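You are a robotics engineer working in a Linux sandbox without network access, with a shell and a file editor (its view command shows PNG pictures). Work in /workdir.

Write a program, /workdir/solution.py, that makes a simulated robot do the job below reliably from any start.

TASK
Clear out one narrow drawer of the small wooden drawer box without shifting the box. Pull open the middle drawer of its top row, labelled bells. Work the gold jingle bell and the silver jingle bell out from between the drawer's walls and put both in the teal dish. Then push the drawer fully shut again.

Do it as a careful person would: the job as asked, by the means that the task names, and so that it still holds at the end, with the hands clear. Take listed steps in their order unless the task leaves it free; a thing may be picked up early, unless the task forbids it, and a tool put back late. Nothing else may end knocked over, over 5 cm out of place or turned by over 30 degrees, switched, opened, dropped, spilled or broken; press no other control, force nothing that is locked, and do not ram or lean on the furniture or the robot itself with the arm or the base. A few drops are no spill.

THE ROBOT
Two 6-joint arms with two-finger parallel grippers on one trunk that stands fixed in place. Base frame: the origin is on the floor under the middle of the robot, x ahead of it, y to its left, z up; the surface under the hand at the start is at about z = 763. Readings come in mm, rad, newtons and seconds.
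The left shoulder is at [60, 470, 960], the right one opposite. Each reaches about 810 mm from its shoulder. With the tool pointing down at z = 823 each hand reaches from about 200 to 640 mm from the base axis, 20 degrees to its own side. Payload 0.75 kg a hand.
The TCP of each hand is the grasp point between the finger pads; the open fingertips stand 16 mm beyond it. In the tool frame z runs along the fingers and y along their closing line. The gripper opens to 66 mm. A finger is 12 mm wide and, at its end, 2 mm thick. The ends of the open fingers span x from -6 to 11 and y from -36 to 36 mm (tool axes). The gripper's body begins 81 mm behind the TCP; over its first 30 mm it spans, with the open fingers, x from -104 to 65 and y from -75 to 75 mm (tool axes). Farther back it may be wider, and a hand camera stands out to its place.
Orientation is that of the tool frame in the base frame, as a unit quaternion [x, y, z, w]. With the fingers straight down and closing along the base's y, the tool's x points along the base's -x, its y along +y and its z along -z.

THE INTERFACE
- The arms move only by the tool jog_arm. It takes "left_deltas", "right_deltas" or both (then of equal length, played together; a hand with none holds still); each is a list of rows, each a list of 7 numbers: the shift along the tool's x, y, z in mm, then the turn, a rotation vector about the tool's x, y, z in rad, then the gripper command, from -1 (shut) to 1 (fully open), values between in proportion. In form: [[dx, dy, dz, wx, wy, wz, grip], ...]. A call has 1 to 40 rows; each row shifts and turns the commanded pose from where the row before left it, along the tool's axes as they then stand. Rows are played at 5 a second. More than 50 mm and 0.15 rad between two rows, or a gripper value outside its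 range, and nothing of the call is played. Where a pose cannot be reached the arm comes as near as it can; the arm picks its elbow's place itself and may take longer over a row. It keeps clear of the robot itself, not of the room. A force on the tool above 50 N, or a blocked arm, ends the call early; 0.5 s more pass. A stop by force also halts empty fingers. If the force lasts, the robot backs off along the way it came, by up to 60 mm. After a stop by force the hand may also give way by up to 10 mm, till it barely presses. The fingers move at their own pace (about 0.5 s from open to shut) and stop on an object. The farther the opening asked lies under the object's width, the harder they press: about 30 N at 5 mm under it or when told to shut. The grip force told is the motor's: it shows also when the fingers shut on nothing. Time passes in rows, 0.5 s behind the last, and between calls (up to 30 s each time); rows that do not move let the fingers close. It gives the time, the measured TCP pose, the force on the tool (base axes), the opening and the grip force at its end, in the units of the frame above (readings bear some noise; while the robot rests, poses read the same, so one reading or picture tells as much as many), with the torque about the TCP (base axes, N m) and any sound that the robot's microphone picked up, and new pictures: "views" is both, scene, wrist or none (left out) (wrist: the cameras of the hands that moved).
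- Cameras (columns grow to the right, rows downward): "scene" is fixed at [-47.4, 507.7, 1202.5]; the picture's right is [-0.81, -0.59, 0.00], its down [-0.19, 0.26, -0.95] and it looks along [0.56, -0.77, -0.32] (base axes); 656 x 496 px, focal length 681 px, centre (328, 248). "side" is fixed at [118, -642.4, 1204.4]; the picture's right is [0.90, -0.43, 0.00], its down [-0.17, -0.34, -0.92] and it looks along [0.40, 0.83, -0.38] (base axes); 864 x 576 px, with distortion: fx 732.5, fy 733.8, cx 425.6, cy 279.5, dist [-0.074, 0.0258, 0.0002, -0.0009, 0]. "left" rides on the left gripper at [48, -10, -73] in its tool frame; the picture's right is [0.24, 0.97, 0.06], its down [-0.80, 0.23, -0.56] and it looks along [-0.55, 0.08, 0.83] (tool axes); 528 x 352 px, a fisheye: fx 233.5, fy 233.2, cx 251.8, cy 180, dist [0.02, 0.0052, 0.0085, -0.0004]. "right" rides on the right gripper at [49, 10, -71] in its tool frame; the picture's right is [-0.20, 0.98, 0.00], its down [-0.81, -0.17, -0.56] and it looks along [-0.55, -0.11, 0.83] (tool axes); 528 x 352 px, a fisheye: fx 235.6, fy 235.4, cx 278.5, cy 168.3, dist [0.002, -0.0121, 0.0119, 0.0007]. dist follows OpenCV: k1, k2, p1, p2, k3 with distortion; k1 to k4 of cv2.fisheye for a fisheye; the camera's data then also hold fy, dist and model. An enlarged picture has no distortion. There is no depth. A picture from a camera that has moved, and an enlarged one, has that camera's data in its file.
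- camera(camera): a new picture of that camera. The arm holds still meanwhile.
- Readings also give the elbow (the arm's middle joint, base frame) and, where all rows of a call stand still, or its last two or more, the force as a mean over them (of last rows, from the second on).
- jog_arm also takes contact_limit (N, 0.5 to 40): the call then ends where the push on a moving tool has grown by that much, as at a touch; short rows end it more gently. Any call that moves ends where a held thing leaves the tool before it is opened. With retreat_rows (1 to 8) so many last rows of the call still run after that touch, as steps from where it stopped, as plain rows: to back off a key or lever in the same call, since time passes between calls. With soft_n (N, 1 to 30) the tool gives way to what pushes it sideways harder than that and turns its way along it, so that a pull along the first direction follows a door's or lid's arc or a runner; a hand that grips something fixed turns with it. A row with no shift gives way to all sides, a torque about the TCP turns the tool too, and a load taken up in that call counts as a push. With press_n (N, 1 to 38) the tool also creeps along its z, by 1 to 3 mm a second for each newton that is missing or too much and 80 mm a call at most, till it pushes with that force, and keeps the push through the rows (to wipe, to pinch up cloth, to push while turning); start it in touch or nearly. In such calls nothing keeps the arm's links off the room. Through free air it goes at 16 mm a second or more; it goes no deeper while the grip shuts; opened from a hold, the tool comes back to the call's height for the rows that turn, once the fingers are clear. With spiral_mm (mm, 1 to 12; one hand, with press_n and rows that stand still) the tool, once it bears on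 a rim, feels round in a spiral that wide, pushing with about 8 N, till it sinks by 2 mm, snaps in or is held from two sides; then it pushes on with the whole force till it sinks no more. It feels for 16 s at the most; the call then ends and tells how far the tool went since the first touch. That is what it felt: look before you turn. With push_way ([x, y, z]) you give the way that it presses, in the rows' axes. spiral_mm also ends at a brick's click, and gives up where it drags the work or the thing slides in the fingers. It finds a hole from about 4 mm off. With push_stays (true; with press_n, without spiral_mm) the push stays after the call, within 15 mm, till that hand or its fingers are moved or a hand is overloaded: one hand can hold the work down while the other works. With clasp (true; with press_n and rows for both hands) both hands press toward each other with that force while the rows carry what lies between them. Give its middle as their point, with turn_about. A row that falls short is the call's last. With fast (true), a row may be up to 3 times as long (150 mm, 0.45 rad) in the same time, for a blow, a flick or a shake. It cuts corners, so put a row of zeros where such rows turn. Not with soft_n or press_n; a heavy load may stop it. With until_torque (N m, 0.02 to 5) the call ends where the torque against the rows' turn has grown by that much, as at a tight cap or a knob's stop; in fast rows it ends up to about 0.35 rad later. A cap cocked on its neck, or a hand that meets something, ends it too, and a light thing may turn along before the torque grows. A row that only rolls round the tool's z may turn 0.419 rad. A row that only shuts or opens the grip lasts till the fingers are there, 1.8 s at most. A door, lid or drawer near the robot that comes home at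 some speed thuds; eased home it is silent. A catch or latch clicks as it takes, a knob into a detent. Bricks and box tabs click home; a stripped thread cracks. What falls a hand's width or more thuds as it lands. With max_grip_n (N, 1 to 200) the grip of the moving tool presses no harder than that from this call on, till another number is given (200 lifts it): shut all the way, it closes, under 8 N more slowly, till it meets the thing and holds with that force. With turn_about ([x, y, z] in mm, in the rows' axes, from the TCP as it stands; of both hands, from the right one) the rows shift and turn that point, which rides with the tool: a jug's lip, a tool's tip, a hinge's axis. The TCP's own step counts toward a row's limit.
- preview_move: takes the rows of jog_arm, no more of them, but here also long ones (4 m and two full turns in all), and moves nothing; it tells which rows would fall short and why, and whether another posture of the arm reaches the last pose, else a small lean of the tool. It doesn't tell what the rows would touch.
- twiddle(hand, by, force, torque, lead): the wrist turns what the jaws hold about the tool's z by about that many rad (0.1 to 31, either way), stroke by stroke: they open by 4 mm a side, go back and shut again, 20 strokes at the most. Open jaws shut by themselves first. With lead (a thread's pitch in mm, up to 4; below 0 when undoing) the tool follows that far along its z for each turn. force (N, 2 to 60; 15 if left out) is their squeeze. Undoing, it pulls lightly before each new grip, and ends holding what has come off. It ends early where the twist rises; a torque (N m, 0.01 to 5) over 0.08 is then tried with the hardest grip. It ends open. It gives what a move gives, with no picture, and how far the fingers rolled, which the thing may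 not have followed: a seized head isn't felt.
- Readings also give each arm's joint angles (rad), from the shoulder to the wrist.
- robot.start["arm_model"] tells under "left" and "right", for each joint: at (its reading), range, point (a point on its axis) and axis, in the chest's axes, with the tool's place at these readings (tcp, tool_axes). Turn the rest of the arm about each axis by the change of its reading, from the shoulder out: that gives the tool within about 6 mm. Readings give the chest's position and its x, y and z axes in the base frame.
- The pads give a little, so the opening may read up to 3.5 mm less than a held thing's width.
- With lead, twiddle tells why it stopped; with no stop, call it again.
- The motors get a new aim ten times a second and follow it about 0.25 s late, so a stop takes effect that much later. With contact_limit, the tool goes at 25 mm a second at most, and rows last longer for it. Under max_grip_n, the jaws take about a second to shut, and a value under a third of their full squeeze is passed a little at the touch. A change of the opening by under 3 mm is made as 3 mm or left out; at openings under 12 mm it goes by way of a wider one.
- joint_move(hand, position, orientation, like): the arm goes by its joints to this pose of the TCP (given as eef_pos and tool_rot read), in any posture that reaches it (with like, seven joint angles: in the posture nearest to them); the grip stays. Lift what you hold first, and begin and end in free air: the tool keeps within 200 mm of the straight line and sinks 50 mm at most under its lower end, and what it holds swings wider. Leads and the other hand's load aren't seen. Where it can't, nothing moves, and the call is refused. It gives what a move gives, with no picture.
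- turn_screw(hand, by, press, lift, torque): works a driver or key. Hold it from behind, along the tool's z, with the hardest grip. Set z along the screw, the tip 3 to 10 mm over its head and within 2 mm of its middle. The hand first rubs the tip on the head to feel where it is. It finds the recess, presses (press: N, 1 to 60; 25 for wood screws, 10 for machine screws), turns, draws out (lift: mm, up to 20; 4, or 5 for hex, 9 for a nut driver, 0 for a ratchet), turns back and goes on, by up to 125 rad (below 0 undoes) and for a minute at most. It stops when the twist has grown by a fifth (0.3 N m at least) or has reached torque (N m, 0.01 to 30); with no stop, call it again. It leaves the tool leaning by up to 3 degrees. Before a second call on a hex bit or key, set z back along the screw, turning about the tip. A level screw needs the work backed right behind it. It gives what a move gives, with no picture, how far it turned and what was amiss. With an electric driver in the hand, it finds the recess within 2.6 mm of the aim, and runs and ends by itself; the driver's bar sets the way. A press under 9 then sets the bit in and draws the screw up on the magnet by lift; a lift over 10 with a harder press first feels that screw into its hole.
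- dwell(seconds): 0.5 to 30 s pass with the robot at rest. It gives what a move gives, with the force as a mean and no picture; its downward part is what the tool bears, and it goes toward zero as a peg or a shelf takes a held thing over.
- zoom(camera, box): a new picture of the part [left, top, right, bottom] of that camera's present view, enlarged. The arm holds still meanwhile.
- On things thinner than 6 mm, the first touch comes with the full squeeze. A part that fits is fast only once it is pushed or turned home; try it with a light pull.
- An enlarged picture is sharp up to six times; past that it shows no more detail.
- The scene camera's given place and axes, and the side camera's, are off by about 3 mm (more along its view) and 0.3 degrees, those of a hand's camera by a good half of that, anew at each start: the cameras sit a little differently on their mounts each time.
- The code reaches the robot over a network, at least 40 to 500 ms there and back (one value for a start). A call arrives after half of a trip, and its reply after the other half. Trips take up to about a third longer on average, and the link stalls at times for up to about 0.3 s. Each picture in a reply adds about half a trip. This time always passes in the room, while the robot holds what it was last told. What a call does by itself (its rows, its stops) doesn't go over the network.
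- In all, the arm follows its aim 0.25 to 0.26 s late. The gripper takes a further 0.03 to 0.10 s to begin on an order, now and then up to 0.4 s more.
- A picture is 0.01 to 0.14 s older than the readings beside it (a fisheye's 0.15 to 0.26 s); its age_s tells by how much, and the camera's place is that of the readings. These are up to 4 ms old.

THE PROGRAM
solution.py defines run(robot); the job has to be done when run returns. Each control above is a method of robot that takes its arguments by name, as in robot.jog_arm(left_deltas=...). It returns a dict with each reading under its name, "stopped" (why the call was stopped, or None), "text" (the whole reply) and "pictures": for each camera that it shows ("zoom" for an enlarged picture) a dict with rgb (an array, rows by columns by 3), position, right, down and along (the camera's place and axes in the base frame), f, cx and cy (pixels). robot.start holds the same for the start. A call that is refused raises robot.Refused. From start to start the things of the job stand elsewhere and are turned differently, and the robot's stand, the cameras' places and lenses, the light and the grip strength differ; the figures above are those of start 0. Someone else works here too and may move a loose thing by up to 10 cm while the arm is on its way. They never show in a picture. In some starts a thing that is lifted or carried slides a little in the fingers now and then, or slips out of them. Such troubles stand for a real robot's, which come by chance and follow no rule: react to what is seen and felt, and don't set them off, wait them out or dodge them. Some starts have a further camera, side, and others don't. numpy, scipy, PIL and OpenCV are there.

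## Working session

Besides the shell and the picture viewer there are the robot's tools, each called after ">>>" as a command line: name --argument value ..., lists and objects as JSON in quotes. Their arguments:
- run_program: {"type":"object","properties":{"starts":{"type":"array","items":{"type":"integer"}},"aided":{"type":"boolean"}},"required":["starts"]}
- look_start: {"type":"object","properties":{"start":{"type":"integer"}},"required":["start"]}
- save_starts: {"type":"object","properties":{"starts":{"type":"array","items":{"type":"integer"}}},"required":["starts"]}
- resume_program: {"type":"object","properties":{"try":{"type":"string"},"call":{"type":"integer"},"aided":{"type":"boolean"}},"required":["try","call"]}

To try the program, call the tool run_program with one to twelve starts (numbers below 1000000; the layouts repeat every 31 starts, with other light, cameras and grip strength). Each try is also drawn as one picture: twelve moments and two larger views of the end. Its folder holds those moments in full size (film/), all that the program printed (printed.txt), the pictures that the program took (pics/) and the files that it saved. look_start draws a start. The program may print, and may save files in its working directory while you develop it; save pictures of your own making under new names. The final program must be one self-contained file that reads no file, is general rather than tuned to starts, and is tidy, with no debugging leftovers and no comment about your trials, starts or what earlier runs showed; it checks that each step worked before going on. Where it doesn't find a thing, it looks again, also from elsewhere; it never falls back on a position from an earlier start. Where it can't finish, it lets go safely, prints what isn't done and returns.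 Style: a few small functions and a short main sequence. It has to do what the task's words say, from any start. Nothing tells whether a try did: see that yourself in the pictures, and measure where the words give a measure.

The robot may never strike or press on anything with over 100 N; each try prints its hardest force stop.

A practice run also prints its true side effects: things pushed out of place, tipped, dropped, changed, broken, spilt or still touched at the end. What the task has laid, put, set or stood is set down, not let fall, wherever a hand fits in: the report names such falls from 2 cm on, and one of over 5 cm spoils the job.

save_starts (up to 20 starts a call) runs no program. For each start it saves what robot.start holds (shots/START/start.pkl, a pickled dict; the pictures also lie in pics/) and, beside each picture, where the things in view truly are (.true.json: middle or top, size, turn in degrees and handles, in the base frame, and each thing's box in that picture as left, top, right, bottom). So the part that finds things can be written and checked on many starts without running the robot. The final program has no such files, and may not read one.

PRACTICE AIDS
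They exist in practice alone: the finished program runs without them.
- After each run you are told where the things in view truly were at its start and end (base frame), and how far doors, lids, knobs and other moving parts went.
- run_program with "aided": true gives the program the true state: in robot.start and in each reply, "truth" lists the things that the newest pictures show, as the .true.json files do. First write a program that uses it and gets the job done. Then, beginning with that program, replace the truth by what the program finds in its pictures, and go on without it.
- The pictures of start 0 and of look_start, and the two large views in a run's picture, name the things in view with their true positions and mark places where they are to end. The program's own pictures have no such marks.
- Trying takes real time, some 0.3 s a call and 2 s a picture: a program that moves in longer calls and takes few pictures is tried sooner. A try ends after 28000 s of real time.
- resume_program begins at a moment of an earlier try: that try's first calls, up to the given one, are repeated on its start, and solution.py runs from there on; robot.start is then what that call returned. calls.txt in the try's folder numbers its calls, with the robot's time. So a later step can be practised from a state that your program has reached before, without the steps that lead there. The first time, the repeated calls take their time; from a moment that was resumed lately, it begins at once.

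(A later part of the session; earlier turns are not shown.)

View /workdir/v/m5043.png

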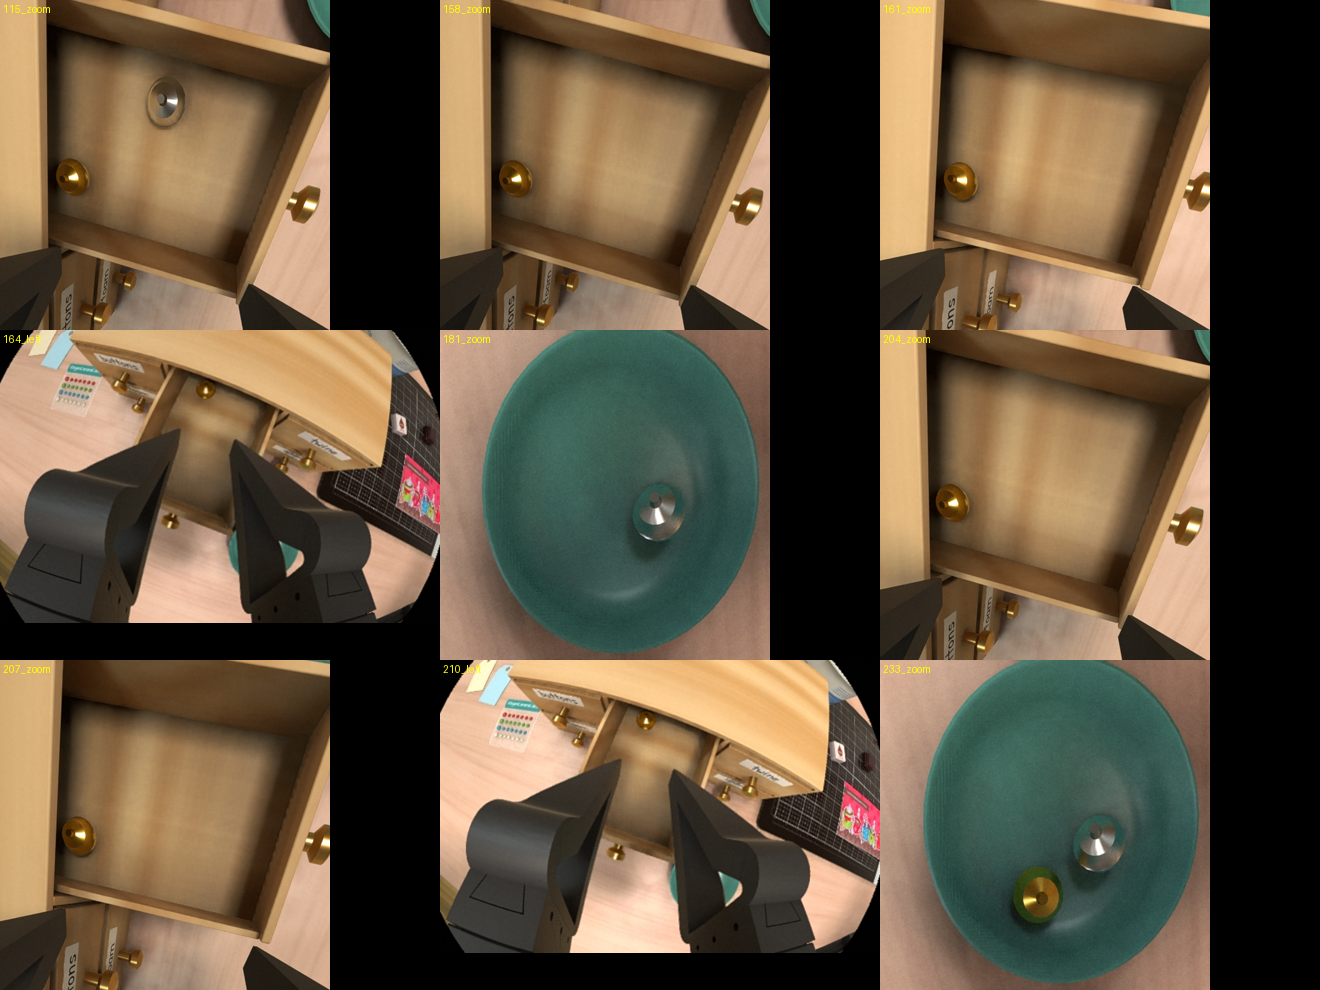

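>>> run_program --starts '[6202,6203,6204,6206,6207,6209,6210,6212,6213,6215,6216,6218]'

```text
start 6202: the program ran to its end; ended at 420 s after 221 calls; force stops 0; side effects: none; picture: runs/031_start6202/film.png
truly, at the start (base frame, mm): bells drawer middle [543.0, 49.0, 842.0], slid to 0.0 (shut 0.0, open 95.0); sorting dish middle [376.0, -124.0, 770.0], turned -73.0 degrees; small drawer box middle [553.0, 50.0, 822.0], turned -85.0 degrees; buttons drawer middle [536.0, 142.0, 842.0], slid to 0.0 (shut 0.0, open 95.0); twine spool middle [527.0, -28.0, 845.0], turned -85.0 degrees; foam drawer middle [536.0, 142.0, 781.0], slid to 0.0 (shut 0.0, open 95.0); enamel dot backing film middle [449.0, 263.0, 758.0], turned -70.0 degrees; gems drawer middle [543.0, 49.0, 781.0], slid to 0.0 (shut 0.0, open 95.0); twine drawer middle [551.0, -43.0, 842.0], slid to 0.0 (shut 0.0, open 95.0); blue pulpboard tag middle [443.0, 349.0, 758.0], turned -111.0 degrees; spare drawer middle [551.0, -43.0, 781.0], slid to 0.0 (shut 0.0, open 95.0); cream pulpboard tag middle [404.0, 425.0, 758.0], turned -47.0 degrees; press crank middle [717.0, 209.0, 890.0], turned to 0.0 degrees (shut 0.0, open 1080.0)
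truly, at the end (base frame, mm): bells drawer middle [543.0, 49.0, 842.0], slid to 0.0 (shut 0.0, open 95.0); jingle bell middle [369.0, -109.0, 770.0], turned -70.0 degrees; sorting dish middle [376.0, -124.0, 770.0], turned -73.0 degrees; jingle bell middle [388.0, -139.0, 770.0], turned -12.0 degrees; small drawer box middle [553.0, 50.0, 822.0], turned -85.0 degrees; cream pulpboard tag middle [404.0, 425.0, 758.0], turned -47.0 degrees; blue pulpboard tag middle [443.0, 349.0, 758.0], turned -111.0 degrees; large enamel dot middle [418.0, 282.0, 760.0], turned -70.0 degrees; large enamel dot middle [429.0, 286.0, 760.0], turned -70.0 degrees; small enamel dot middle [422.0, 272.0, 760.0], turned -70.0 degrees; large enamel dot middle [440.0, 290.0, 760.0], turned -70.0 degrees; small enamel dot middle [433.0, 276.0, 760.0], turned -70.0 degrees; large enamel dot middle [450.0, 294.0, 760.0], turned -70.0 degrees; small enamel dot middle [425.0, 263.0, 760.0], turned -70.0 degrees; small enamel dot middle [436.0, 267.0, 760.0], turned -70.0 degrees; small enamel dot middle [428.0, 255.0, 760.0], turned -70.0 degrees
truly, parts that move: bells drawer slides from 0 (shut) to 95 (open) mm: 0 at the start, 0 to 92 on the way, 0 at the end; buttons drawer slides from 0 (shut) to 95 (open) mm: 0 at the start, 0 to 0 on the way, 0 at the end; foam drawer slides from 0 (shut) to 95 (open) mm: 0 at the start, 0 to 0 on the way, 0 at the end; gems drawer slides from 0 (shut) to 95 (open) mm: 0 at the start, 0 to 0 on the way, 0 at the end; twine drawer slides from 0 (shut) to 95 (open) mm: 0 at the start, 0 to 0 on the way, 0 at the end; spare drawer slides from 0 (shut) to 95 (open) mm: 0 at the start, 0 to 0 on the way, 0 at the end; press crank turns from 0 (shut) to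 1080 (open) degrees: 0 at the start, 0 to 0 on the way, 0 at the end; pull tab slides from 0 (shut) to 12 (open) mm: 0 at the start, 0 to 0 on the way, 0 at the end

start 6203: the program ran to its end; ended at 348 s after 172 calls; force stops 0; side effects: none; picture: runs/031_start6203/film.png
truly, at the start (base frame, mm): bells drawer middle [571.0, -10.0, 844.0], slid to 0.0 (shut 0.0, open 95.0); sorting dish middle [381.0, -120.0, 773.0], turned -62.0 degrees; small drawer box middle [581.0, -11.0, 823.0], turned -92.0 degrees; twine spool middle [546.0, -86.0, 845.0], turned -92.0 degrees; twine drawer middle [568.0, -104.0, 844.0], slid to 0.0 (shut 0.0, open 95.0); buttons drawer middle [575.0, 83.0, 844.0], slid to 0.0 (shut 0.0, open 95.0); blue pulpboard tag middle [512.0, 277.0, 760.0], turned -93.0 degrees; spare drawer middle [568.0, -104.0, 783.0], slid to 0.0 (shut 0.0, open 95.0); foam drawer middle [575.0, 83.0, 783.0], slid to 0.0 (shut 0.0, open 95.0); gems drawer middle [571.0, -10.0, 783.0], slid to 0.0 (shut 0.0, open 95.0); enamel dot backing film middle [615.0, 186.0, 759.0], turned -93.0 degrees; ink pad lid middle [666.0, -311.0, 772.0], turned -76.0 degrees; cocoa card middle [573.0, -463.0, 767.0], turned -90.0 degrees; cream pulpboard tag middle [601.0, 383.0, 760.0], turned -107.0 degrees
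truly, at the end (base frame, mm): bells drawer middle [572.0, -9.0, 844.0], slid to 0.0 (shut 0.0, open 95.0); jingle bell middle [384.0, -106.0, 773.0], turned -137.0 degrees; sorting dish middle [381.0, -119.0, 773.0], turned -61.0 degrees; jingle bell middle [393.0, -133.0, 773.0], turned -77.0 degrees; small drawer box middle [581.0, -10.0, 823.0], turned -92.0 degrees; blue pulpboard tag middle [512.0, 277.0, 760.0], turned -93.0 degrees; cocoa card middle [573.0, -463.0, 767.0], turned -90.0 degrees; cream pulpboard tag middle [601.0, 383.0, 760.0], turned -107.0 degrees; pull tab middle [594.0, -541.0, 767.0], slid to 0.0 (shut 0.0, open 12.0)
truly, parts that move: bells drawer slides from 0 (shut) to 95 (open) mm: 0 at the start, 0 to 93 on the way, 0 at the end; twine drawer slides from 0 (shut) to 95 (open) mm: 0 at the start, 0 to 0 on the way, 0 at the end; buttons drawer slides from 0 (shut) to 95 (open) mm: 0 at the start, 0 to 0 on the way, 0 at the end; spare drawer slides from 0 (shut) to 95 (open) mm: 0 at the start, 0 to 0 on the way, 0 at the end; foam drawer slides from 0 (shut) to 95 (open) mm: 0 at the start, 0 to 0 on the way, 0 at the end; gems drawer slides from 0 (shut) to 95 (open) mm: 0 at the start, 0 to 0 on the way, 0 at the end; pull tab slides from 0 (shut) to 12 (open) mm: 0 at the start, 0 to 0 on the way, 0 at the end; press crank turns from 0 (shut) to 1080 (open) degrees: 0 at the start, 0 to 0 on the way, 0 at the end

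start 6204: the program ran to its end; ended at 321 s after 173 calls; force stops 0; side effects: none; picture: runs/031_start6204/film.png
truly, at the start (base frame, mm): bells drawer middle [598.0, -27.0, 852.0], slid to 0.0 (shut 0.0, open 95.0); sorting dish middle [420.0, -218.0, 780.0], turned -161.0 degrees; small drawer box middle [608.0, -27.0, 831.0], turned -89.0 degrees; buttons drawer middle [596.0, 66.0, 852.0], slid to 0.0 (shut 0.0, open 95.0); enamel dot backing film middle [548.0, 203.0, 767.0], turned -102.0 degrees; foam drawer middle [596.0, 66.0, 791.0], slid to 0.0 (shut 0.0, open 95.0); blue pulpboard tag middle [502.0, 293.0, 768.0], turned -82.0 degrees; gems drawer middle [598.0, -27.0, 791.0], slid to 0.0 (shut 0.0, open 95.0); twine drawer middle [600.0, -120.0, 852.0], slid to 0.0 (shut 0.0, open 95.0); spare drawer middle [600.0, -120.0, 791.0], slid to 0.0 (shut 0.0, open 95.0); cream pulpboard tag middle [596.0, 332.0, 768.0], turned -80.0 degrees
truly, at the end (base frame, mm): bells drawer middle [599.0, -27.0, 852.0], slid to 0.2 (shut 0.0, open 95.0); jingle bell middle [422.0, -204.0, 780.0], turned 38.0 degrees; sorting dish middle [420.0, -218.0, 780.0], turned -161.0 degrees; jingle bell middle [417.0, -231.0, 780.0], turned -157.0 degrees; small drawer box middle [609.0, -27.0, 831.0], turned -89.0 degrees; blue pulpboard tag middle [502.0, 293.0, 768.0], turned -82.0 degrees; cream pulpboard tag middle [596.0, 332.0, 768.0], turned -80.0 degrees
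truly, parts that move: bells drawer slides from 0 (shut) to 95 (open) mm: 0 at the start, 0 to 95 on the way, 0.2 at the end; buttons drawer slides from 0 (shut) to 95 (open) mm: 0 at the start, 0 to 0 on the way, 0 at the end; foam drawer slides from 0 (shut) to 95 (open) mm: 0 at the start, 0 to 0 on the way, 0 at the end; gems drawer slides from 0 (shut) to 95 (open) mm: 0 at the start, 0 to 0 on the way, 0 at the end; twine drawer slides from 0 (shut) to 95 (open) mm: 0 at the start, 0 to 0 on the way, 0 at the end; spare drawer slides from 0 (shut) to 95 (open) mm: 0 at the start, 0 to 0 on the way, 0 at the end; stamp press lid turns from 0 (shut) to 186 (open) degrees: -1.2 at the start, -1.2 to -1.2 on the way, -1.2 at the end; press crank turns from 0 (shut) to 1080 (open) degrees: 0 at the start, 0 to 0 on the way, 0 at the end

start 6206: the program ran to its end; ended at 393 s after 172 calls; force stops 0; side effects: none; picture: runs/031_start6206/film.png
truly, at the start (base frame, mm): bells drawer middle [526.0, -70.0, 842.0], slid to 0.0 (shut 0.0, open 95.0); sorting dish middle [336.0, -168.0, 771.0], turned -59.0 degrees; small drawer box middle [536.0, -71.0, 822.0], turned -95.0 degrees; buttons drawer middle [535.0, 23.0, 842.0], slid to 0.0 (shut 0.0, open 95.0); twine spool middle [496.0, -143.0, 845.0], turned -95.0 degrees; twine drawer middle [517.0, -163.0, 842.0], slid to 0.0 (shut 0.0, open 95.0); foam drawer middle [535.0, 23.0, 781.0], slid to 0.0 (shut 0.0, open 95.0); enamel dot backing film middle [488.0, 172.0, 758.0], turned -107.0 degrees; large enamel dot middle [474.0, 205.0, 760.0], turned -107.0 degrees; large enamel dot middle [485.0, 202.0, 760.0], turned -107.0 degrees; large enamel dot middle [496.0, 198.0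, 760.0], turned -107.0 degrees; gems drawer middle [526.0, -70.0, 781.0], slid to 0.0 (shut 0.0, open 95.0); spare drawer middle [517.0, -163.0, 781.0], slid to 0.0 (shut 0.0, open 95.0); blue pulpboard tag middle [526.0, 253.0, 759.0], turned -56.0 degrees; cream pulpboard tag middle [461.0, 320.0, 759.0], turned -104.0 degrees; ink pad lid middle [604.0, -375.0, 771.0], turned -79.0 degrees
truly, at the end (base frame, mm): bells drawer middle [526.0, -69.0, 842.0], slid to 0.0 (shut 0.0, open 95.0); jingle bell middle [342.0, -182.0, 771.0], turned 20.0 degrees; sorting dish middle [336.0, -168.0, 771.0], turned -59.0 degrees; jingle bell middle [325.0, -158.0, 771.0], turned 65.0 degrees; small drawer box middle [535.0, -70.0, 822.0], turned -95.0 degrees; cream pulpboard tag middle [461.0, 320.0, 759.0], turned -104.0 degrees; cocoa card middle [502.0, -522.0, 766.0], turned -93.0 degrees; twine spool middle [496.0, -143.0, 845.0], turned -95.0 degrees; twine drawer middle [517.0, -162.0, 842.0], slid to 0.0 (shut 0.0, open 95.0); pull tab middle [519.0, -600.0, 766.0], slid to -0.0 (shut 0.0, open 12.0); large enamel dot middle [474.0, 205.0, 760.0], turned -107.0 degrees; blue pulpboard tag middle [526.0, 253.0, 759.0], turned -56.0 degrees; large enamel dot middle [485.0, 202.0, 760.0], turned -107.0 degrees; small enamel dot middle [468.0, 186.0, 760.0], turned -107.0 degrees; ink pad lid middle [604.0, -375.0, 771.0], turned -79.0 degrees; glass craft mat middle [574.0, -540.0, 761.0], turned -95.0 degrees
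truly, parts that move: bells drawer slides from 0 (shut) to 95 (open) mm: 0 at the start, 0 to 92.5 on the way, 0 at the end; buttons drawer slides from 0 (shut) to 95 (open) mm: 0 at the start, 0 to 0 on the way, 0 at the end; twine drawer slides from 0 (shut) to 95 (open) mm: 0 at the start, 0 to 0 on the way, 0 at the end; foam drawer slides from 0 (shut) to 95 (open) mm: 0 at the start, 0 to 0 on the way, 0 at the end; gems drawer slides from 0 (shut) to 95 (open) mm: 0 at the start, 0 to 0 on the way, 0 at the end; spare drawer slides from 0 (shut) to 95 (open) mm: 0 at the start, 0 to 0 on the way, 0 at the end; pull tab slides from 0 (shut) to 12 (open) mm: -0 at the start, -0 to -0 on the way, -0 at the end; press crank turns from 0 (shut) to 1080 (open) degrees: 0 at the start, 0 to 0 on the way, 0 at the end

start 6207: the program ran to its end; ended at 358 s after 185 calls; force stops 0; side effects: none; picture: runs/031_start6207/film.png
truly, at the start (base frame, mm): bells drawer middle [589.0, 25.0, 850.0], slid to 0.0 (shut 0.0, open 95.0); sorting dish middle [402.0, -106.0, 778.0], turned 109.0 degrees; small drawer box middle [599.0, 25.0, 829.0], turned -92.0 degrees; twine drawer middle [586.0, -68.0, 850.0], slid to 0.0 (shut 0.0, open 95.0); spare drawer middle [586.0, -68.0, 789.0], slid to 0.0 (shut 0.0, open 95.0); gems drawer middle [589.0, 25.0, 789.0], slid to 0.0 (shut 0.0, open 95.0); buttons drawer middle [592.0, 118.0, 850.0], slid to 0.0 (shut 0.0, open 95.0); foam drawer middle [592.0, 118.0, 789.0], slid to 0.0 (shut 0.0, open 95.0); ink pad lid middle [687.0, -275.0, 778.0], turned -75.0 degrees
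truly, at the end (base frame, mm): bells drawer middle [589.0, 23.0, 850.0], slid to 0.0 (shut 0.0, open 95.0); jingle bell middle [395.0, -118.0, 778.0], turned -128.0 degrees; sorting dish middle [402.0, -106.0, 778.0], turned 109.0 degrees; jingle bell middle [415.0, -118.0, 778.0], turned 87.0 degrees; small drawer box middle [599.0, 23.0, 829.0], turned -92.0 degrees; cream pulpboard tag middle [522.0, 370.0, 766.0], turned -90.0 degrees; cocoa card middle [596.0, -428.0, 773.0], turned -90.0 degrees; large enamel dot middle [575.0, 278.0, 768.0], turned -124.0 degrees; blue pulpboard tag middle [604.0, 334.0, 766.0], turned -102.0 degrees; large enamel dot middle [584.0, 272.0, 768.0], turned -124.0 degrees; pull tab middle [617.0, -505.0, 773.0], slid to -0.0 (shut 0.0, open 12.0); clear stamp block middle [601.0, -575.0, 779.0], turned -91.0 degrees; enamel dot backing film middle [578.0, 242.0, 766.0], turned -124.0 degrees
truly, parts that move: bells drawer slides from 0 (shut) to 95 (open) mm: 0 at the start, 0 to 93.2 on the way, 0 at the end; twine drawer slides from 0 (shut) to 95 (open) mm: 0 at the start, 0 to 0 on the way, 0 at the end; spare drawer slides from 0 (shut) to 95 (open) mm: 0 at the start, 0 to 0 on the way, 0 at the end; gems drawer slides from 0 (shut) to 95 (open) mm: 0 at the start, 0 to 0 on the way, 0 at the end; buttons drawer slides from 0 (shut) to 95 (open) mm: 0 at the start, 0 to 0 on the way, 0 at the end; foam drawer slides from 0 (shut) to 95 (open) mm: 0 at the start, 0 to 0 on the way, 0 at the end; pull tab slides from 0 (shut) to 12 (open) mm: -0 at the start, -0 to -0 on the way, -0 at the end; stamp press lid turns from 0 (shut) to 186 (open) degrees: -1.2 at the start, -1.2 to -1.2 on the way, -1.2 at the end

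start 6209: the program ran to its end; ended at 389 s after 196 calls; force stops 0; side effects: none; picture: runs/031_start6209/film.png
truly, at the start (base frame, mm): bells drawer middle [511.0, 38.0, 835.0], slid to 0.0 (shut 0.0, open 95.0); sorting dish middle [364.0, -84.0, 764.0], turned -78.0 degrees; small drawer box middle [521.0, 38.0, 814.0], turned -87.0 degrees; buttons drawer middle [506.0, 131.0, 835.0], slid to 0.0 (shut 0.0, open 95.0); small enamel dot middle [437.0, 218.0, 753.0], turned -78.0 degrees; small enamel dot middle [436.0, 227.0, 753.0], turned -78.0 degrees; small enamel dot middle [434.0, 235.0, 753.0], turned -78.0 degrees; small enamel dot middle [449.0, 220.0, 753.0], turned -78.0 degrees; small enamel dot middle [447.0, 229.0, 753.0], turned -78.0 degrees; foam drawer middle [506.0, 131.0, 774.0], slid to 0.0 (shut 0.0, open 95.0); small enamel dot middle [460.0, 223.0, 753.0], turned -78.0 degrees; enamel dot backing film middle [454.0, 250.0, 751.0], turned -78.0 degrees; blue pulpboard tag middle [405.0, 330.0, 751.0], turned -56.0 degrees; twine drawer middle [517.0, -56.0, 835.0], slid to 0.0 (shut 0.0, open 95.0); gems drawer middle [511.0, 38.0, 774.0], slid to 0.0 (shut 0.0, open 95.0); spare drawer middle [517.0, -56.0, 774.0], slid to 0.0 (shut 0.0, open 95.0)
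truly, at the end (base frame, mm): bells drawer middle [511.0, 37.0, 835.0], slid to 0.0 (shut 0.0, open 95.0); jingle bell middle [375.0, -76.0, 764.0], turned -76.0 degrees; sorting dish middle [363.0, -85.0, 764.0], turned -78.0 degrees; jingle bell middle [353.0, -95.0, 764.0], turned 135.0 degrees; small drawer box middle [521.0, 38.0, 814.0], turned -87.0 degrees; blue pulpboard tag middle [405.0, 330.0, 751.0], turned -56.0 degrees; large enamel dot middle [426.0, 273.0, 753.0], turned -78.0 degrees; large enamel dot middle [437.0, 275.0, 753.0], turned -78.0 degrees; large enamel dot middle [448.0, 277.0, 753.0], turned -78.0 degrees; cream pulpboard tag middle [499.0, 394.0, 751.0], turned -136.0 degrees; small enamel dot middle [434.0, 235.0, 753.0], turned -78.0 degrees; enamel dot backing film middle [454.0, 250.0, 751.0], turned -78.0 degrees; small enamel dot middle [436.0, 227.0, 753.0], turned -78.0 degrees; small enamel dot middle [447.0, 229.0, 753.0], turned -78.0 degrees; small enamel dot middle [437.0, 218.0, 753.0], turned -78.0 degrees; small enamel dot middle [449.0, 220.0, 753.0], turned -78.0 degrees
truly, parts that move: bells drawer slides from 0 (shut) to 95 (open) mm: 0 at the start, 0 to 94.9 on the way, 0 at the end; buttons drawer slides from 0 (shut) to 95 (open) mm: 0 at the start, 0 to 0 on the way, 0 at the end; foam drawer slides from 0 (shut) to 95 (open) mm: 0 at the start, 0 to 0 on the way, 0 at the end; twine drawer slides from 0 (shut) to 95 (open) mm: 0 at the start, 0 to 0 on the way, 0 at the end; gems drawer slides from 0 (shut) to 95 (open) mm: 0 at the start, 0 to 0 on the way, 0 at the end; spare drawer slides from 0 (shut) to 95 (open) mm: 0 at the start, 0 to 0 on the way, 0 at the end; pull tab slides from 0 (shut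) to 12 (open) mm: 0 at the start, 0 to 0 on the way, 0 at the end; stamp press lid turns from 0 (shut) to 186 (open) degrees: -1.2 at the start, -1.2 to -1.2 on the way, -1.2 at the end

start 6210: the program ran to its end; ended at 524 s after 261 calls; force stops 0; side effects: none; picture: runs/031_start6210/film.png
truly, at the start (base frame, mm): bells drawer middle [513.0, -63.0, 839.0], slid to 0.0 (shut 0.0, open 95.0); sorting dish middle [309.0, -179.0, 767.0], turned 104.0 degrees; small drawer box middle [523.0, -64.0, 818.0], turned -95.0 degrees; twine drawer middle [504.0, -156.0, 839.0], slid to 0.0 (shut 0.0, open 95.0); buttons drawer middle [521.0, 29.0, 839.0], slid to 0.0 (shut 0.0, open 95.0); spare drawer middle [504.0, -156.0, 778.0], slid to 0.0 (shut 0.0, open 95.0); foam drawer middle [521.0, 29.0, 778.0], slid to 0.0 (shut 0.0, open 95.0); enamel dot backing film middle [467.0, 153.0, 755.0], turned -147.0 degrees; large enamel dot middle [497.0, 159.0, 757.0], turned -147.0 degrees; large enamel dot middle [490.0, 168.0, 757.0], turned -147.0 degrees; gems drawer middle [513.0, -63.0, 778.0], slid to 0.0 (shut 0.0, open 95.0); large enamel dot middle [484.0, 178.0, 757.0], turned -147.0 degrees; large enamel dot middle [478.0, 188.0, 757.0], turned -147.0 degrees; blue pulpboard tag middle [491.0, 248.0, 755.0], turned -103.0 degrees; ink pad lid middle [591.0, -369.0, 767.0], turned -79.0 degrees; press crank middle [733.0, 114.0, 887.0], turned to 0.0 degrees (shut 0.0, open 1080.0)
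truly, at the end (base frame, mm): bells drawer middle [510.0, -61.0, 839.0], slid to 0.0 (shut 0.0, open 95.0); jingle bell middle [550.0, -95.0, 834.0], turned 132.0 degrees; sorting dish middle [309.0, -179.0, 767.0], turned 104.0 degrees; jingle bell middle [319.0, -186.0, 767.0], turned -7.0 degrees; small drawer box middle [520.0, -62.0, 818.0], turned -97.0 degrees; cocoa card middle [490.0, -516.0, 762.0], turned -93.0 degrees; cream pulpboard tag middle [508.0, 344.0, 755.0], turned -83.0 degrees; blue pulpboard tag middle [491.0, 248.0, 755.0], turned -103.0 degrees; pull tab middle [506.0, -594.0, 762.0], slid to -0.0 (shut 0.0, open 12.0); twine drawer middle [499.0, -153.0, 839.0], slid to 0.0 (shut 0.0, open 95.0); twine spool middle [479.0, -134.0, 841.0], turned -97.0 degrees; glass craft mat middle [562.0, -533.0, 757.0], turned -95.0 degrees; ink pad lid middle [591.0, -369.0, 767.0], turned -79.0 degrees; clear stamp block middle [486.0, -663.0, 767.0], turned -95.0 degrees; large enamel dot middle [478.0, 188.0, 757.0], turned -147.0 degrees; large enamel dot middle [484.0, 178.0, 757.0], turned -147.0 degrees
truly, parts that move: bells drawer slides from 0 (shut) to 95 (open) mm: 0 at the start, 0 to 93.7 on the way, 0 at the end; twine drawer slides from 0 (shut) to 95 (open) mm: 0 at the start, 0 to 0 on the way, 0 at the end; buttons drawer slides from 0 (shut) to 95 (open) mm: 0 at the start, 0 to 0 on the way, 0 at the end; spare drawer slides from 0 (shut) to 95 (open) mm: 0 at the start, 0 to 0 on the way, 0 at the end; foam drawer slides from 0 (shut) to 95 (open) mm: 0 at the start, 0 to 0 on the way, 0 at the end; gems drawer slides from 0 (shut) to 95 (open) mm: 0 at the start, 0 to 0 on the way, 0 at the end; press crank turns from 0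 (shut) to 1080 (open) degrees: 0 at the start, 0 to 0 on the way, 0 at the end; pull tab slides from 0 (shut) to 12 (open) mm: -0 at the start, -0 to -0 on the way, -0 at the end
Not done: a bell lies where the fingers do not fit

start 6212: the program ran to its end; ended at 458 s after 236 calls; force stops 0; side effects: none; picture: runs/031_start6212/film.png
truly, at the start (base frame, mm): bells drawer middle [600.0, 11.0, 845.0], slid to 0.0 (shut 0.0, open 95.0); sorting dish middle [423.0, -187.0, 774.0], turned 140.0 degrees; small drawer box middle [610.0, 11.0, 825.0], turned -88.0 degrees; buttons drawer middle [597.0, 104.0, 845.0], slid to 0.0 (shut 0.0, open 95.0); small enamel dot middle [499.0, 207.0, 763.0], turned -102.0 degrees; small enamel dot middle [501.0, 216.0, 763.0], turned -102.0 degrees; small enamel dot middle [510.0, 205.0, 763.0], turned -102.0 degrees; small enamel dot middle [503.0, 224.0, 763.0], turned -102.0 degrees; small enamel dot middle [512.0, 213.0, 763.0], turned -102.0 degrees; small enamel dot middle [521.0, 202.0, 763.0], turned -102.0 degrees; small enamel dot middle [523.0, 211.0, 763.0], turned -102.0 degrees; small enamel dot middle [533.0, 200.0, 763.0], turned -102.0 degrees; enamel dot backing film middle [527.0, 230.0, 761.0], turned -102.0 degrees; foam drawer middle [597.0, 104.0, 784.0], slid to 0.0 (shut 0.0, open 95.0); twine drawer middle [604.0, -82.0, 845.0], slid to 0.0 (shut 0.0, open 95.0); gems drawer middle [600.0, 11.0, 784.0], slid to 0.0 (shut 0.0, open 95.0)
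truly, at the end (base frame, mm): bells drawer middle [600.0, 9.0, 845.0], slid to 0.0 (shut 0.0, open 95.0); jingle bell middle [421.0, -172.0, 773.0], turned 124.0 degrees; sorting dish middle [423.0, -187.0, 774.0], turned 140.0 degrees; jingle bell middle [434.0, -196.0, 773.0], turned 90.0 degrees; small drawer box middle [609.0, 10.0, 825.0], turned -88.0 degrees; blue pulpboard tag middle [531.0, 324.0, 761.0], turned -132.0 degrees; large enamel dot middle [510.0, 262.0, 763.0], turned -102.0 degrees; small enamel dot middle [508.0, 251.0, 763.0], turned -102.0 degrees; small enamel dot middle [506.0, 242.0, 763.0], turned -102.0 degrees; large enamel dot middle [521.0, 259.0, 763.0], turned -102.0 degrees; small enamel dot middle [504.0, 233.0, 763.0], turned -102.0 degrees; small enamel dot middle [503.0, 224.0, 763.0], turned -102.0 degrees; large enamel dot middle [533.0, 257.0, 763.0], turned -102.0 degrees; small enamel dot middle [501.0, 216.0, 763.0], turned -102.0 degrees; small enamel dot middle [499.0, 207.0, 763.0], turned -102.0 degrees; small enamel dot middle [512.0, 213.0, 763.0], turned -102.0 degrees
truly, parts that move: bells drawer slides from 0 (shut) to 95 (open) mm: 0 at the start, 0 to 92.3 on the way, 0 at the end; buttons drawer slides from 0 (shut) to 95 (open) mm: 0 at the start, 0 to 0 on the way, 0 at the end; foam drawer slides from 0 (shut) to 95 (open) mm: 0 at the start, 0 to 0 on the way, 0 at the end; twine drawer slides from 0 (shut) to 95 (open) mm: 0 at the start, 0 to 0 on the way, 0 at the end; gems drawer slides from 0 (shut) to 95 (open) mm: 0 at the start, 0 to 0 on the way, 0 at the end; spare drawer slides from 0 (shut) to 95 (open) mm: 0 at the start, 0 to 0 on the way, 0 at the end; stamp press lid turns from 0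 (shut) to 186 (open) degrees: -1.2 at the start, -1.2 to -1.2 on the way, -1.2 at the end; pull tab slides from 0 (shut) to 12 (open) mm: -0 at the start, -0 to -0 on the way, -0 at the end

start 6213: the program ran to its end; ended at 449 s after 201 calls; force stops 0; side effects: none; picture: runs/031_start6213/film.png
truly, at the start (base frame, mm): bells drawer middle [550.0, 31.0, 839.0], slid to 0.0 (shut 0.0, open 95.0); sorting dish middle [370.0, -140.0, 767.0], turned 50.0 degrees; small drawer box middle [560.0, 32.0, 818.0], turned -85.0 degrees; twine drawer middle [558.0, -62.0, 839.0], slid to 0.0 (shut 0.0, open 95.0); spare drawer middle [558.0, -62.0, 778.0], slid to 0.0 (shut 0.0, open 95.0); gems drawer middle [550.0, 31.0, 778.0], slid to 0.0 (shut 0.0, open 95.0); buttons drawer middle [542.0, 124.0, 839.0], slid to 0.0 (shut 0.0, open 95.0); ink pad lid middle [681.0, -255.0, 767.0], turned -69.0 degrees; foam drawer middle [542.0, 124.0, 778.0], slid to 0.0 (shut 0.0, open 95.0); cocoa card middle [607.0, -418.0, 762.0], turned -83.0 degrees
truly, at the end (base frame, mm): bells drawer middle [550.0, 30.0, 839.0], slid to 0.0 (shut 0.0, open 95.0); jingle bell middle [361.0, -131.0, 766.0], turned -171.0 degrees; sorting dish middle [370.0, -140.0, 767.0], turned 50.0 degrees; jingle bell middle [381.0, -153.0, 766.0], turned -41.0 degrees; small drawer box middle [559.0, 30.0, 818.0], turned -86.0 degrees; cream pulpboard tag middle [522.0, 431.0, 755.0], turned -103.0 degrees; blue pulpboard tag middle [516.0, 359.0, 755.0], turned -62.0 degrees; enamel dot backing film middle [541.0, 245.0, 755.0], turned -136.0 degrees; cocoa card middle [607.0, -418.0, 762.0], turned -83.0 degrees; buttons drawer middle [543.0, 123.0, 839.0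], slid to 0.0 (shut 0.0, open 95.0)
truly, parts that move: bells drawer slides from 0 (shut) to 95 (open) mm: 0 at the start, 0 to 93.2 on the way, 0 at the end; twine drawer slides from 0 (shut) to 95 (open) mm: 0 at the start, 0 to 0 on the way, 0 at the end; spare drawer slides from 0 (shut) to 95 (open) mm: 0 at the start, 0 to 0 on the way, 0 at the end; gems drawer slides from 0 (shut) to 95 (open) mm: 0 at the start, 0 to 0 on the way, 0 at the end; buttons drawer slides from 0 (shut) to 95 (open) mm: 0 at the start, 0 to 0 on the way, 0 at the end; foam drawer slides from 0 (shut) to 95 (open) mm: 0 at the start, 0 to 0 on the way, 0 at the end; stamp press lid turns from 0 (shut) to 186 (open) degrees: -1.2 at the start, -1.2 to -1.2 on the way, -1.2 at the end; press crank turns from 0 (shut) to 1080 (open) degrees: 0 at the start, 0 to 0 on the way, 0 at the end

start 6215: the program ran to its end; ended at 339 s after 182 calls; force stops 0; side effects: none; picture: runs/031_start6215/film.png
truly, at the start (base frame, mm): bells drawer middle [558.0, 21.0, 835.0], slid to 0.0 (shut 0.0, open 95.0); sorting dish middle [370.0, -92.0, 764.0], turned -140.0 degrees; small drawer box middle [568.0, 21.0, 814.0], turned -89.0 degrees; twine drawer middle [559.0, -72.0, 835.0], slid to 0.0 (shut 0.0, open 95.0); buttons drawer middle [557.0, 114.0, 835.0], slid to 0.0 (shut 0.0, open 95.0); spare drawer middle [559.0, -72.0, 774.0], slid to 0.0 (shut 0.0, open 95.0); small enamel dot middle [474.0, 198.0, 753.0], turned -88.0 degrees; small enamel dot middle [474.0, 207.0, 753.0], turned -88.0 degrees; small enamel dot middle [474.0, 216.0, 753.0], turned -88.0 degrees; small enamel dot middle [486.0, 199.0, 753.0], turned -88.0 degrees; small enamel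 dot middle [485.0, 208.0, 753.0], turned -88.0 degrees; small enamel dot middle [485.0, 217.0, 753.0], turned -88.0 degrees; large enamel dot middle [472.0, 254.0, 753.0], turned -88.0 degrees; small enamel dot middle [497.0, 199.0, 753.0], turned -88.0 degrees; small enamel dot middle [497.0, 208.0, 753.0], turned -88.0 degrees; small enamel dot middle [497.0, 217.0, 753.0], turned -88.0 degrees
truly, at the end (base frame, mm): bells drawer middle [558.0, 21.0, 835.0], slid to 0.4 (shut 0.0, open 95.0); jingle bell middle [359.0, -90.0, 764.0], turned -72.0 degrees; sorting dish middle [370.0, -90.0, 764.0], turned -140.0 degrees; jingle bell middle [382.0, -91.0, 764.0], turned 63.0 degrees; small drawer box middle [568.0, 21.0, 814.0], turned -90.0 degrees; large enamel dot middle [472.0, 254.0, 753.0], turned -88.0 degrees; large enamel dot middle [484.0, 255.0, 753.0], turned -88.0 degrees; large enamel dot middle [495.0, 255.0, 753.0], turned -88.0 degrees; small enamel dot middle [474.0, 216.0, 753.0], turned -88.0 degrees; large enamel dot middle [507.0, 255.0, 753.0], turned -88.0 degrees; small enamel dot middle [474.0, 207.0, 753.0], turned -88.0 degrees; small enamel dot middle [485.0, 217.0, 753.0], turned -88.0 degrees; enamel dot backing film middle [496.0, 227.0, 751.0], turned -88.0 degrees; cocoa card middle [581.0, -431.0, 758.0], turned -87.0 degrees; small enamel dot middle [474.0, 198.0, 753.0], turned -88.0 degrees; small enamel dot middle [485.0, 208.0, 753.0], turned -88.0 degrees
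truly, parts that move: bells drawer slides from 0 (shut) to 95 (open) mm: 0 at the start, 0 to 94.9 on the way, 0.4 at the end; twine drawer slides from 0 (shut) to 95 (open) mm: 0 at the start, 0 to 0 on the way, 0 at the end; buttons drawer slides from 0 (shut) to 95 (open) mm: 0 at the start, 0 to 0.1 on the way, 0 at the end; spare drawer slides from 0 (shut) to 95 (open) mm: 0 at the start, 0 to 0 on the way, 0 at the end; gems drawer slides from 0 (shut) to 95 (open) mm: 0 at the start, 0 to 0 on the way, 0 at the end; foam drawer slides from 0 (shut) to 95 (open) mm: 0 at the start, 0 to 0 on the way, 0 at the end; stamp press lid turns from 0 (shut) to 186 (open) degrees: -1.2 at the start, -1.2 to -1.2 on the way, -1.2 at the end

start 6216: the program ran to its end; ended at 319 s after 153 calls; force stops 0; side effects: none; picture: runs/031_start6216/film.png
truly, at the start (base frame, mm): bells drawer middle [551.0, -2.0, 835.0], slid to 0.0 (shut 0.0, open 95.0); sorting dish middle [361.0, -135.0, 764.0], turned -8.0 degrees; small drawer box middle [560.0, -2.0, 814.0], turned -93.0 degrees; twine drawer middle [546.0, -95.0, 835.0], slid to 0.0 (shut 0.0, open 95.0); buttons drawer middle [555.0, 91.0, 835.0], slid to 0.0 (shut 0.0, open 95.0); spare drawer middle [546.0, -95.0, 774.0], slid to 0.0 (shut 0.0, open 95.0); foam drawer middle [555.0, 91.0, 774.0], slid to 0.0 (shut 0.0, open 95.0); enamel dot backing film middle [516.0, 212.0, 751.0], turned -133.0 degrees; gems drawer middle [551.0, -2.0, 774.0], slid to 0.0 (shut 0.0, open 95.0); large enamel dot middle [519.0, 248.0, 753.0], turned -133.0 degrees; large enamel dot middle [528.0, 240.0, 753.0], turned -133.0 degrees; ink pad lid middle [642.0, -304.0, 763.0], turned -76.0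 degrees; cocoa card middle [546.0, -455.0, 758.0], turned -91.0 degrees; cream pulpboard tag middle [486.0, 353.0, 751.0], turned -123.0 degrees; blue pulpboard tag middle [557.0, 296.0, 751.0], turned -141.0 degrees; glass craft mat middle [619.0, -469.0, 754.0], turned -93.0 degrees
truly, at the end (base frame, mm): bells drawer middle [551.0, -2.0, 835.0], slid to 0.0 (shut 0.0, open 95.0); jingle bell middle [376.0, -133.0, 764.0], turned 172.0 degrees; sorting dish middle [361.0, -135.0, 764.0], turned -8.0 degrees; small drawer box middle [560.0, -2.0, 814.0], turned -93.0 degrees; cream pulpboard tag middle [486.0, 353.0, 751.0], turned -123.0 degrees; cocoa card middle [546.0, -455.0, 758.0], turned -91.0 degrees; pull tab middle [566.0, -532.0, 758.0], slid to -0.0 (shut 0.0, open 12.0); small enamel dot middle [481.0, 207.0, 753.0], turned -133.0 degrees; small enamel dot middle [487.0, 214.0, 753.0], turned -133.0 degrees; large enamel dot middle [519.0, 248.0, 753.0], turned -133.0 degrees; clear stamp block middle [548.0, -602.0, 764.0], turned -92.0 degrees; small enamel dot middle [489.0, 200.0, 753.0], turned -133.0 degrees; blue pulpboard tag middle [557.0, 296.0, 751.0], turned -141.0 degrees; large enamel dot middle [528.0, 240.0, 753.0], turned -133.0 degrees; enamel dot backing film middle [516.0, 212.0, 751.0], turned -133.0 degrees; large enamel dot middle [536.0, 232.0, 753.0], turned -133.0 degrees
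truly, parts that move: bells drawer slides from 0 (shut) to 95 (open) mm: 0 at the start, 0 to 95 on the way, 0 at the end; twine drawer slides from 0 (shut) to 95 (open) mm: 0 at the start, 0 to 0 on the way, 0 at the end; buttons drawer slides from 0 (shut) to 95 (open) mm: 0 at the start, 0 to 0 on the way, 0 at the end; spare drawer slides from 0 (shut) to 95 (open) mm: 0 at the start, 0 to 0 on the way, 0 at the end; foam drawer slides from 0 (shut) to 95 (open) mm: 0 at the start, 0 to 0 on the way, 0 at the end; gems drawer slides from 0 (shut) to 95 (open) mm: 0 at the start, 0 to 0 on the way, 0 at the end; pull tab slides from 0 (shut) to 12 (open) mm: -0 at the start, -0 to -0 on the way, -0 at the end; stamp press lid turns from 0 (shut) to 186 (open) degrees: -1.2 at the start, -1.2 to -1.2 on the way, -1.2 at the end

start 6218: the program ran to its end; ended at 384 s after 191 calls; force stops 0; side effects: none; picture: runs/031_start6218/film.png
truly, at the start (base frame, mm): bells drawer middle [583.0, 62.0, 854.0], slid to 0.0 (shut 0.0, open 95.0); sorting dish middle [412.0, -82.0, 782.0], turned -153.0 degrees; small drawer box middle [593.0, 62.0, 833.0], turned -90.0 degrees; twine drawer middle [584.0, -31.0, 854.0], slid to 0.0 (shut 0.0, open 95.0); spare drawer middle [584.0, -31.0, 793.0], slid to 0.0 (shut 0.0, open 95.0); gems drawer middle [583.0, 62.0, 793.0], slid to 0.0 (shut 0.0, open 95.0); buttons drawer middle [582.0, 156.0, 854.0], slid to 0.0 (shut 0.0, open 95.0)
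truly, at the end (base frame, mm): bells drawer middle [579.0, 61.0, 854.0], slid to 0.0 (shut 0.0, open 95.0); jingle bell middle [399.0, -82.0, 782.0], turned 113.0 degrees; sorting dish middle [412.0, -82.0, 782.0], turned -153.0 degrees; jingle bell middle [419.0, -95.0, 782.0], turned -64.0 degrees; small drawer box middle [589.0, 61.0, 833.0], turned -90.0 degrees; cream pulpboard tag middle [512.0, 452.0, 770.0], turned -68.0 degrees; large enamel dot middle [492.0, 300.0, 772.0], turned -82.0 degrees; small enamel dot middle [493.0, 289.0, 771.0], turned -82.0 degrees; large enamel dot middle [503.0, 302.0, 772.0], turned -82.0 degrees; small enamel dot middle [495.0, 280.0, 771.0], turned -82.0 degrees; small enamel dot middle [496.0, 271.0, 771.0], turned -82.0 degrees; large enamel dot middle [515.0, 303.0, 772.0], turned -82.0 degrees; small enamel dot middle [506.0, 282.0, 771.0], turned -82.0 degrees; small enamel dot middle [497.0, 263.0, 771.0], turned -82.0 degrees; large enamel dot middle [526.0, 305.0, 772.0], turned -82.0 degrees; small enamel dot middle [498.0, 254.0, 771.0], turned -82.0 degrees
truly, parts that move: bells drawer slides from 0 (shut) to 95 (open) mm: 0 at the start, 0 to 95 on the way, 0 at the end; twine drawer slides from 0 (shut) to 95 (open) mm: 0 at the start, 0 to 0 on the way, 0 at the end; spare drawer slides from 0 (shut) to 95 (open) mm: 0 at the start, 0 to 0 on the way, 0 at the end; gems drawer slides from 0 (shut) to 95 (open) mm: 0 at the start, 0 to 0 on the way, 0 at the end; buttons drawer slides from 0 (shut) to 95 (open) mm: 0 at the start, 0 to 0 on the way, 0 at the end; pull tab slides from 0 (shut) to 12 (open) mm: 0 at the start, 0 to 0 on the way, 0 at the end; foam drawer slides from 0 (shut) to 95 (open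) mm: 0 at the start, 0 to 0 on the way, 0 at the end; press crank turns from 0 (shut) to 1080 (open) degrees: 0 at the start, 0 to 0 on the way, 0 at the end
```

```bash
cd /workdir; for d in runs/031_*; do echo "$d zooms $(grep -c zoom $d/calls.txt)"; done; ls runs/031_start6210/pics | grep png | tr '\n' ' '; echo; ls runs/031_start6216/pics | grep zoom.png | tr '\n' ' '; cat mont.py
```

```text
runs/031_start6202 zooms 10
runs/031_start6203 zooms 10
runs/031_start6204 zooms 10
runs/031_start6206 zooms 10
runs/031_start6207 zooms 10
runs/031_start6209 zooms 10
runs/031_start6210 zooms 24
runs/031_start6212 zooms 20
runs/031_start6213 zooms 10
runs/031_start6215 zooms 10
runs/031_start6216 zooms 6
runs/031_start6218 zooms 10
000_left.png 000_right.png 000_scene.png 000_side.png 003_left.png 006_left.png 008_left.png 010_left.png 013_left.png 015_left.png 019_right.png 022_right.png 024_right.png 027_right.png 029_right.png 031_right.png 035_right.png 038_right.png 048_right.png 072_left.png 076_right.png 078_right.png 081_right.png 083_right.png 084_zoom.png 086_right.png 087_zoom.png 090_right.png 092_right.png 093_zoom.png 096_right.png 097_zoom.png 100_right.png 113_right.png 121_right.png 123_right.png 124_zoom.png 126_right.png 127_zoom.png 129_right.png 132_right.png 133_zoom.png 135_right.png 136_zoom.png 141_left.png 156_right.png 158_right.png 159_zoom.png 161_right.png 162_zoom.png 164_right.png 165_zoom.png 169_left.png 170_zoom.png 172_left.png 173_zoom.png 177_right.png 178_zoom.png 180_right.png 182_right.png 183_zoom.png 185_right.png 186_zoom.png 189_right.png 197_right.png 199_right.png 200_zoom.png 202_right.png 203_zoom.png 205_right.png 206_zoom.png 209_left.png 210_zoom.png 213_left.png 214_zoom.png 217_right.png 218_zoom.png 220_right.png 229_right.png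 248_left.png 251_right.png 253_right.png 254_zoom.png 256_right.png 257_zoom.png 262_right.png 271_right.png 294_left.png 297_right.png 
102_zoom.png 105_zoom.png 111_zoom.png 114_zoom.png 139_zoom.png 142_zoom.png import pickle, sys, numpy as np, cv2
def mont(ims, cols, w):
    out=[]
    h=None
    for lab,im in ims:
        hh=int(im.shape[0]*w/im.shape[1]); h=h or hh
        im=cv2.resize(im,(w,h),interpolation=cv2.INTER_AREA).copy()
        cv2.putText(im,str(lab),(5,20),0,0.7,(255,0,0),2); out.append(im)
    while len(out)%cols: out.append(np.zeros_like(out[0]))
    return np.vstack([np.hstack(out[i:i+cols]) for i in range(0,len(out),cols)])
if __name__=='__main__':
    for cam in ['scene','side','left','right']:
        for k,r in enumerate([range(0,20),range(20,40)]):
            ims=[(s,pickle.load(open(f'shots/{s}/start.pkl','rb'))['pictures'][cam]['rgb']) for s in r]
            cv2.imwrite(f'v/m_{cam}{k}.png',mont(ims,5,400)[...,::-1])
```

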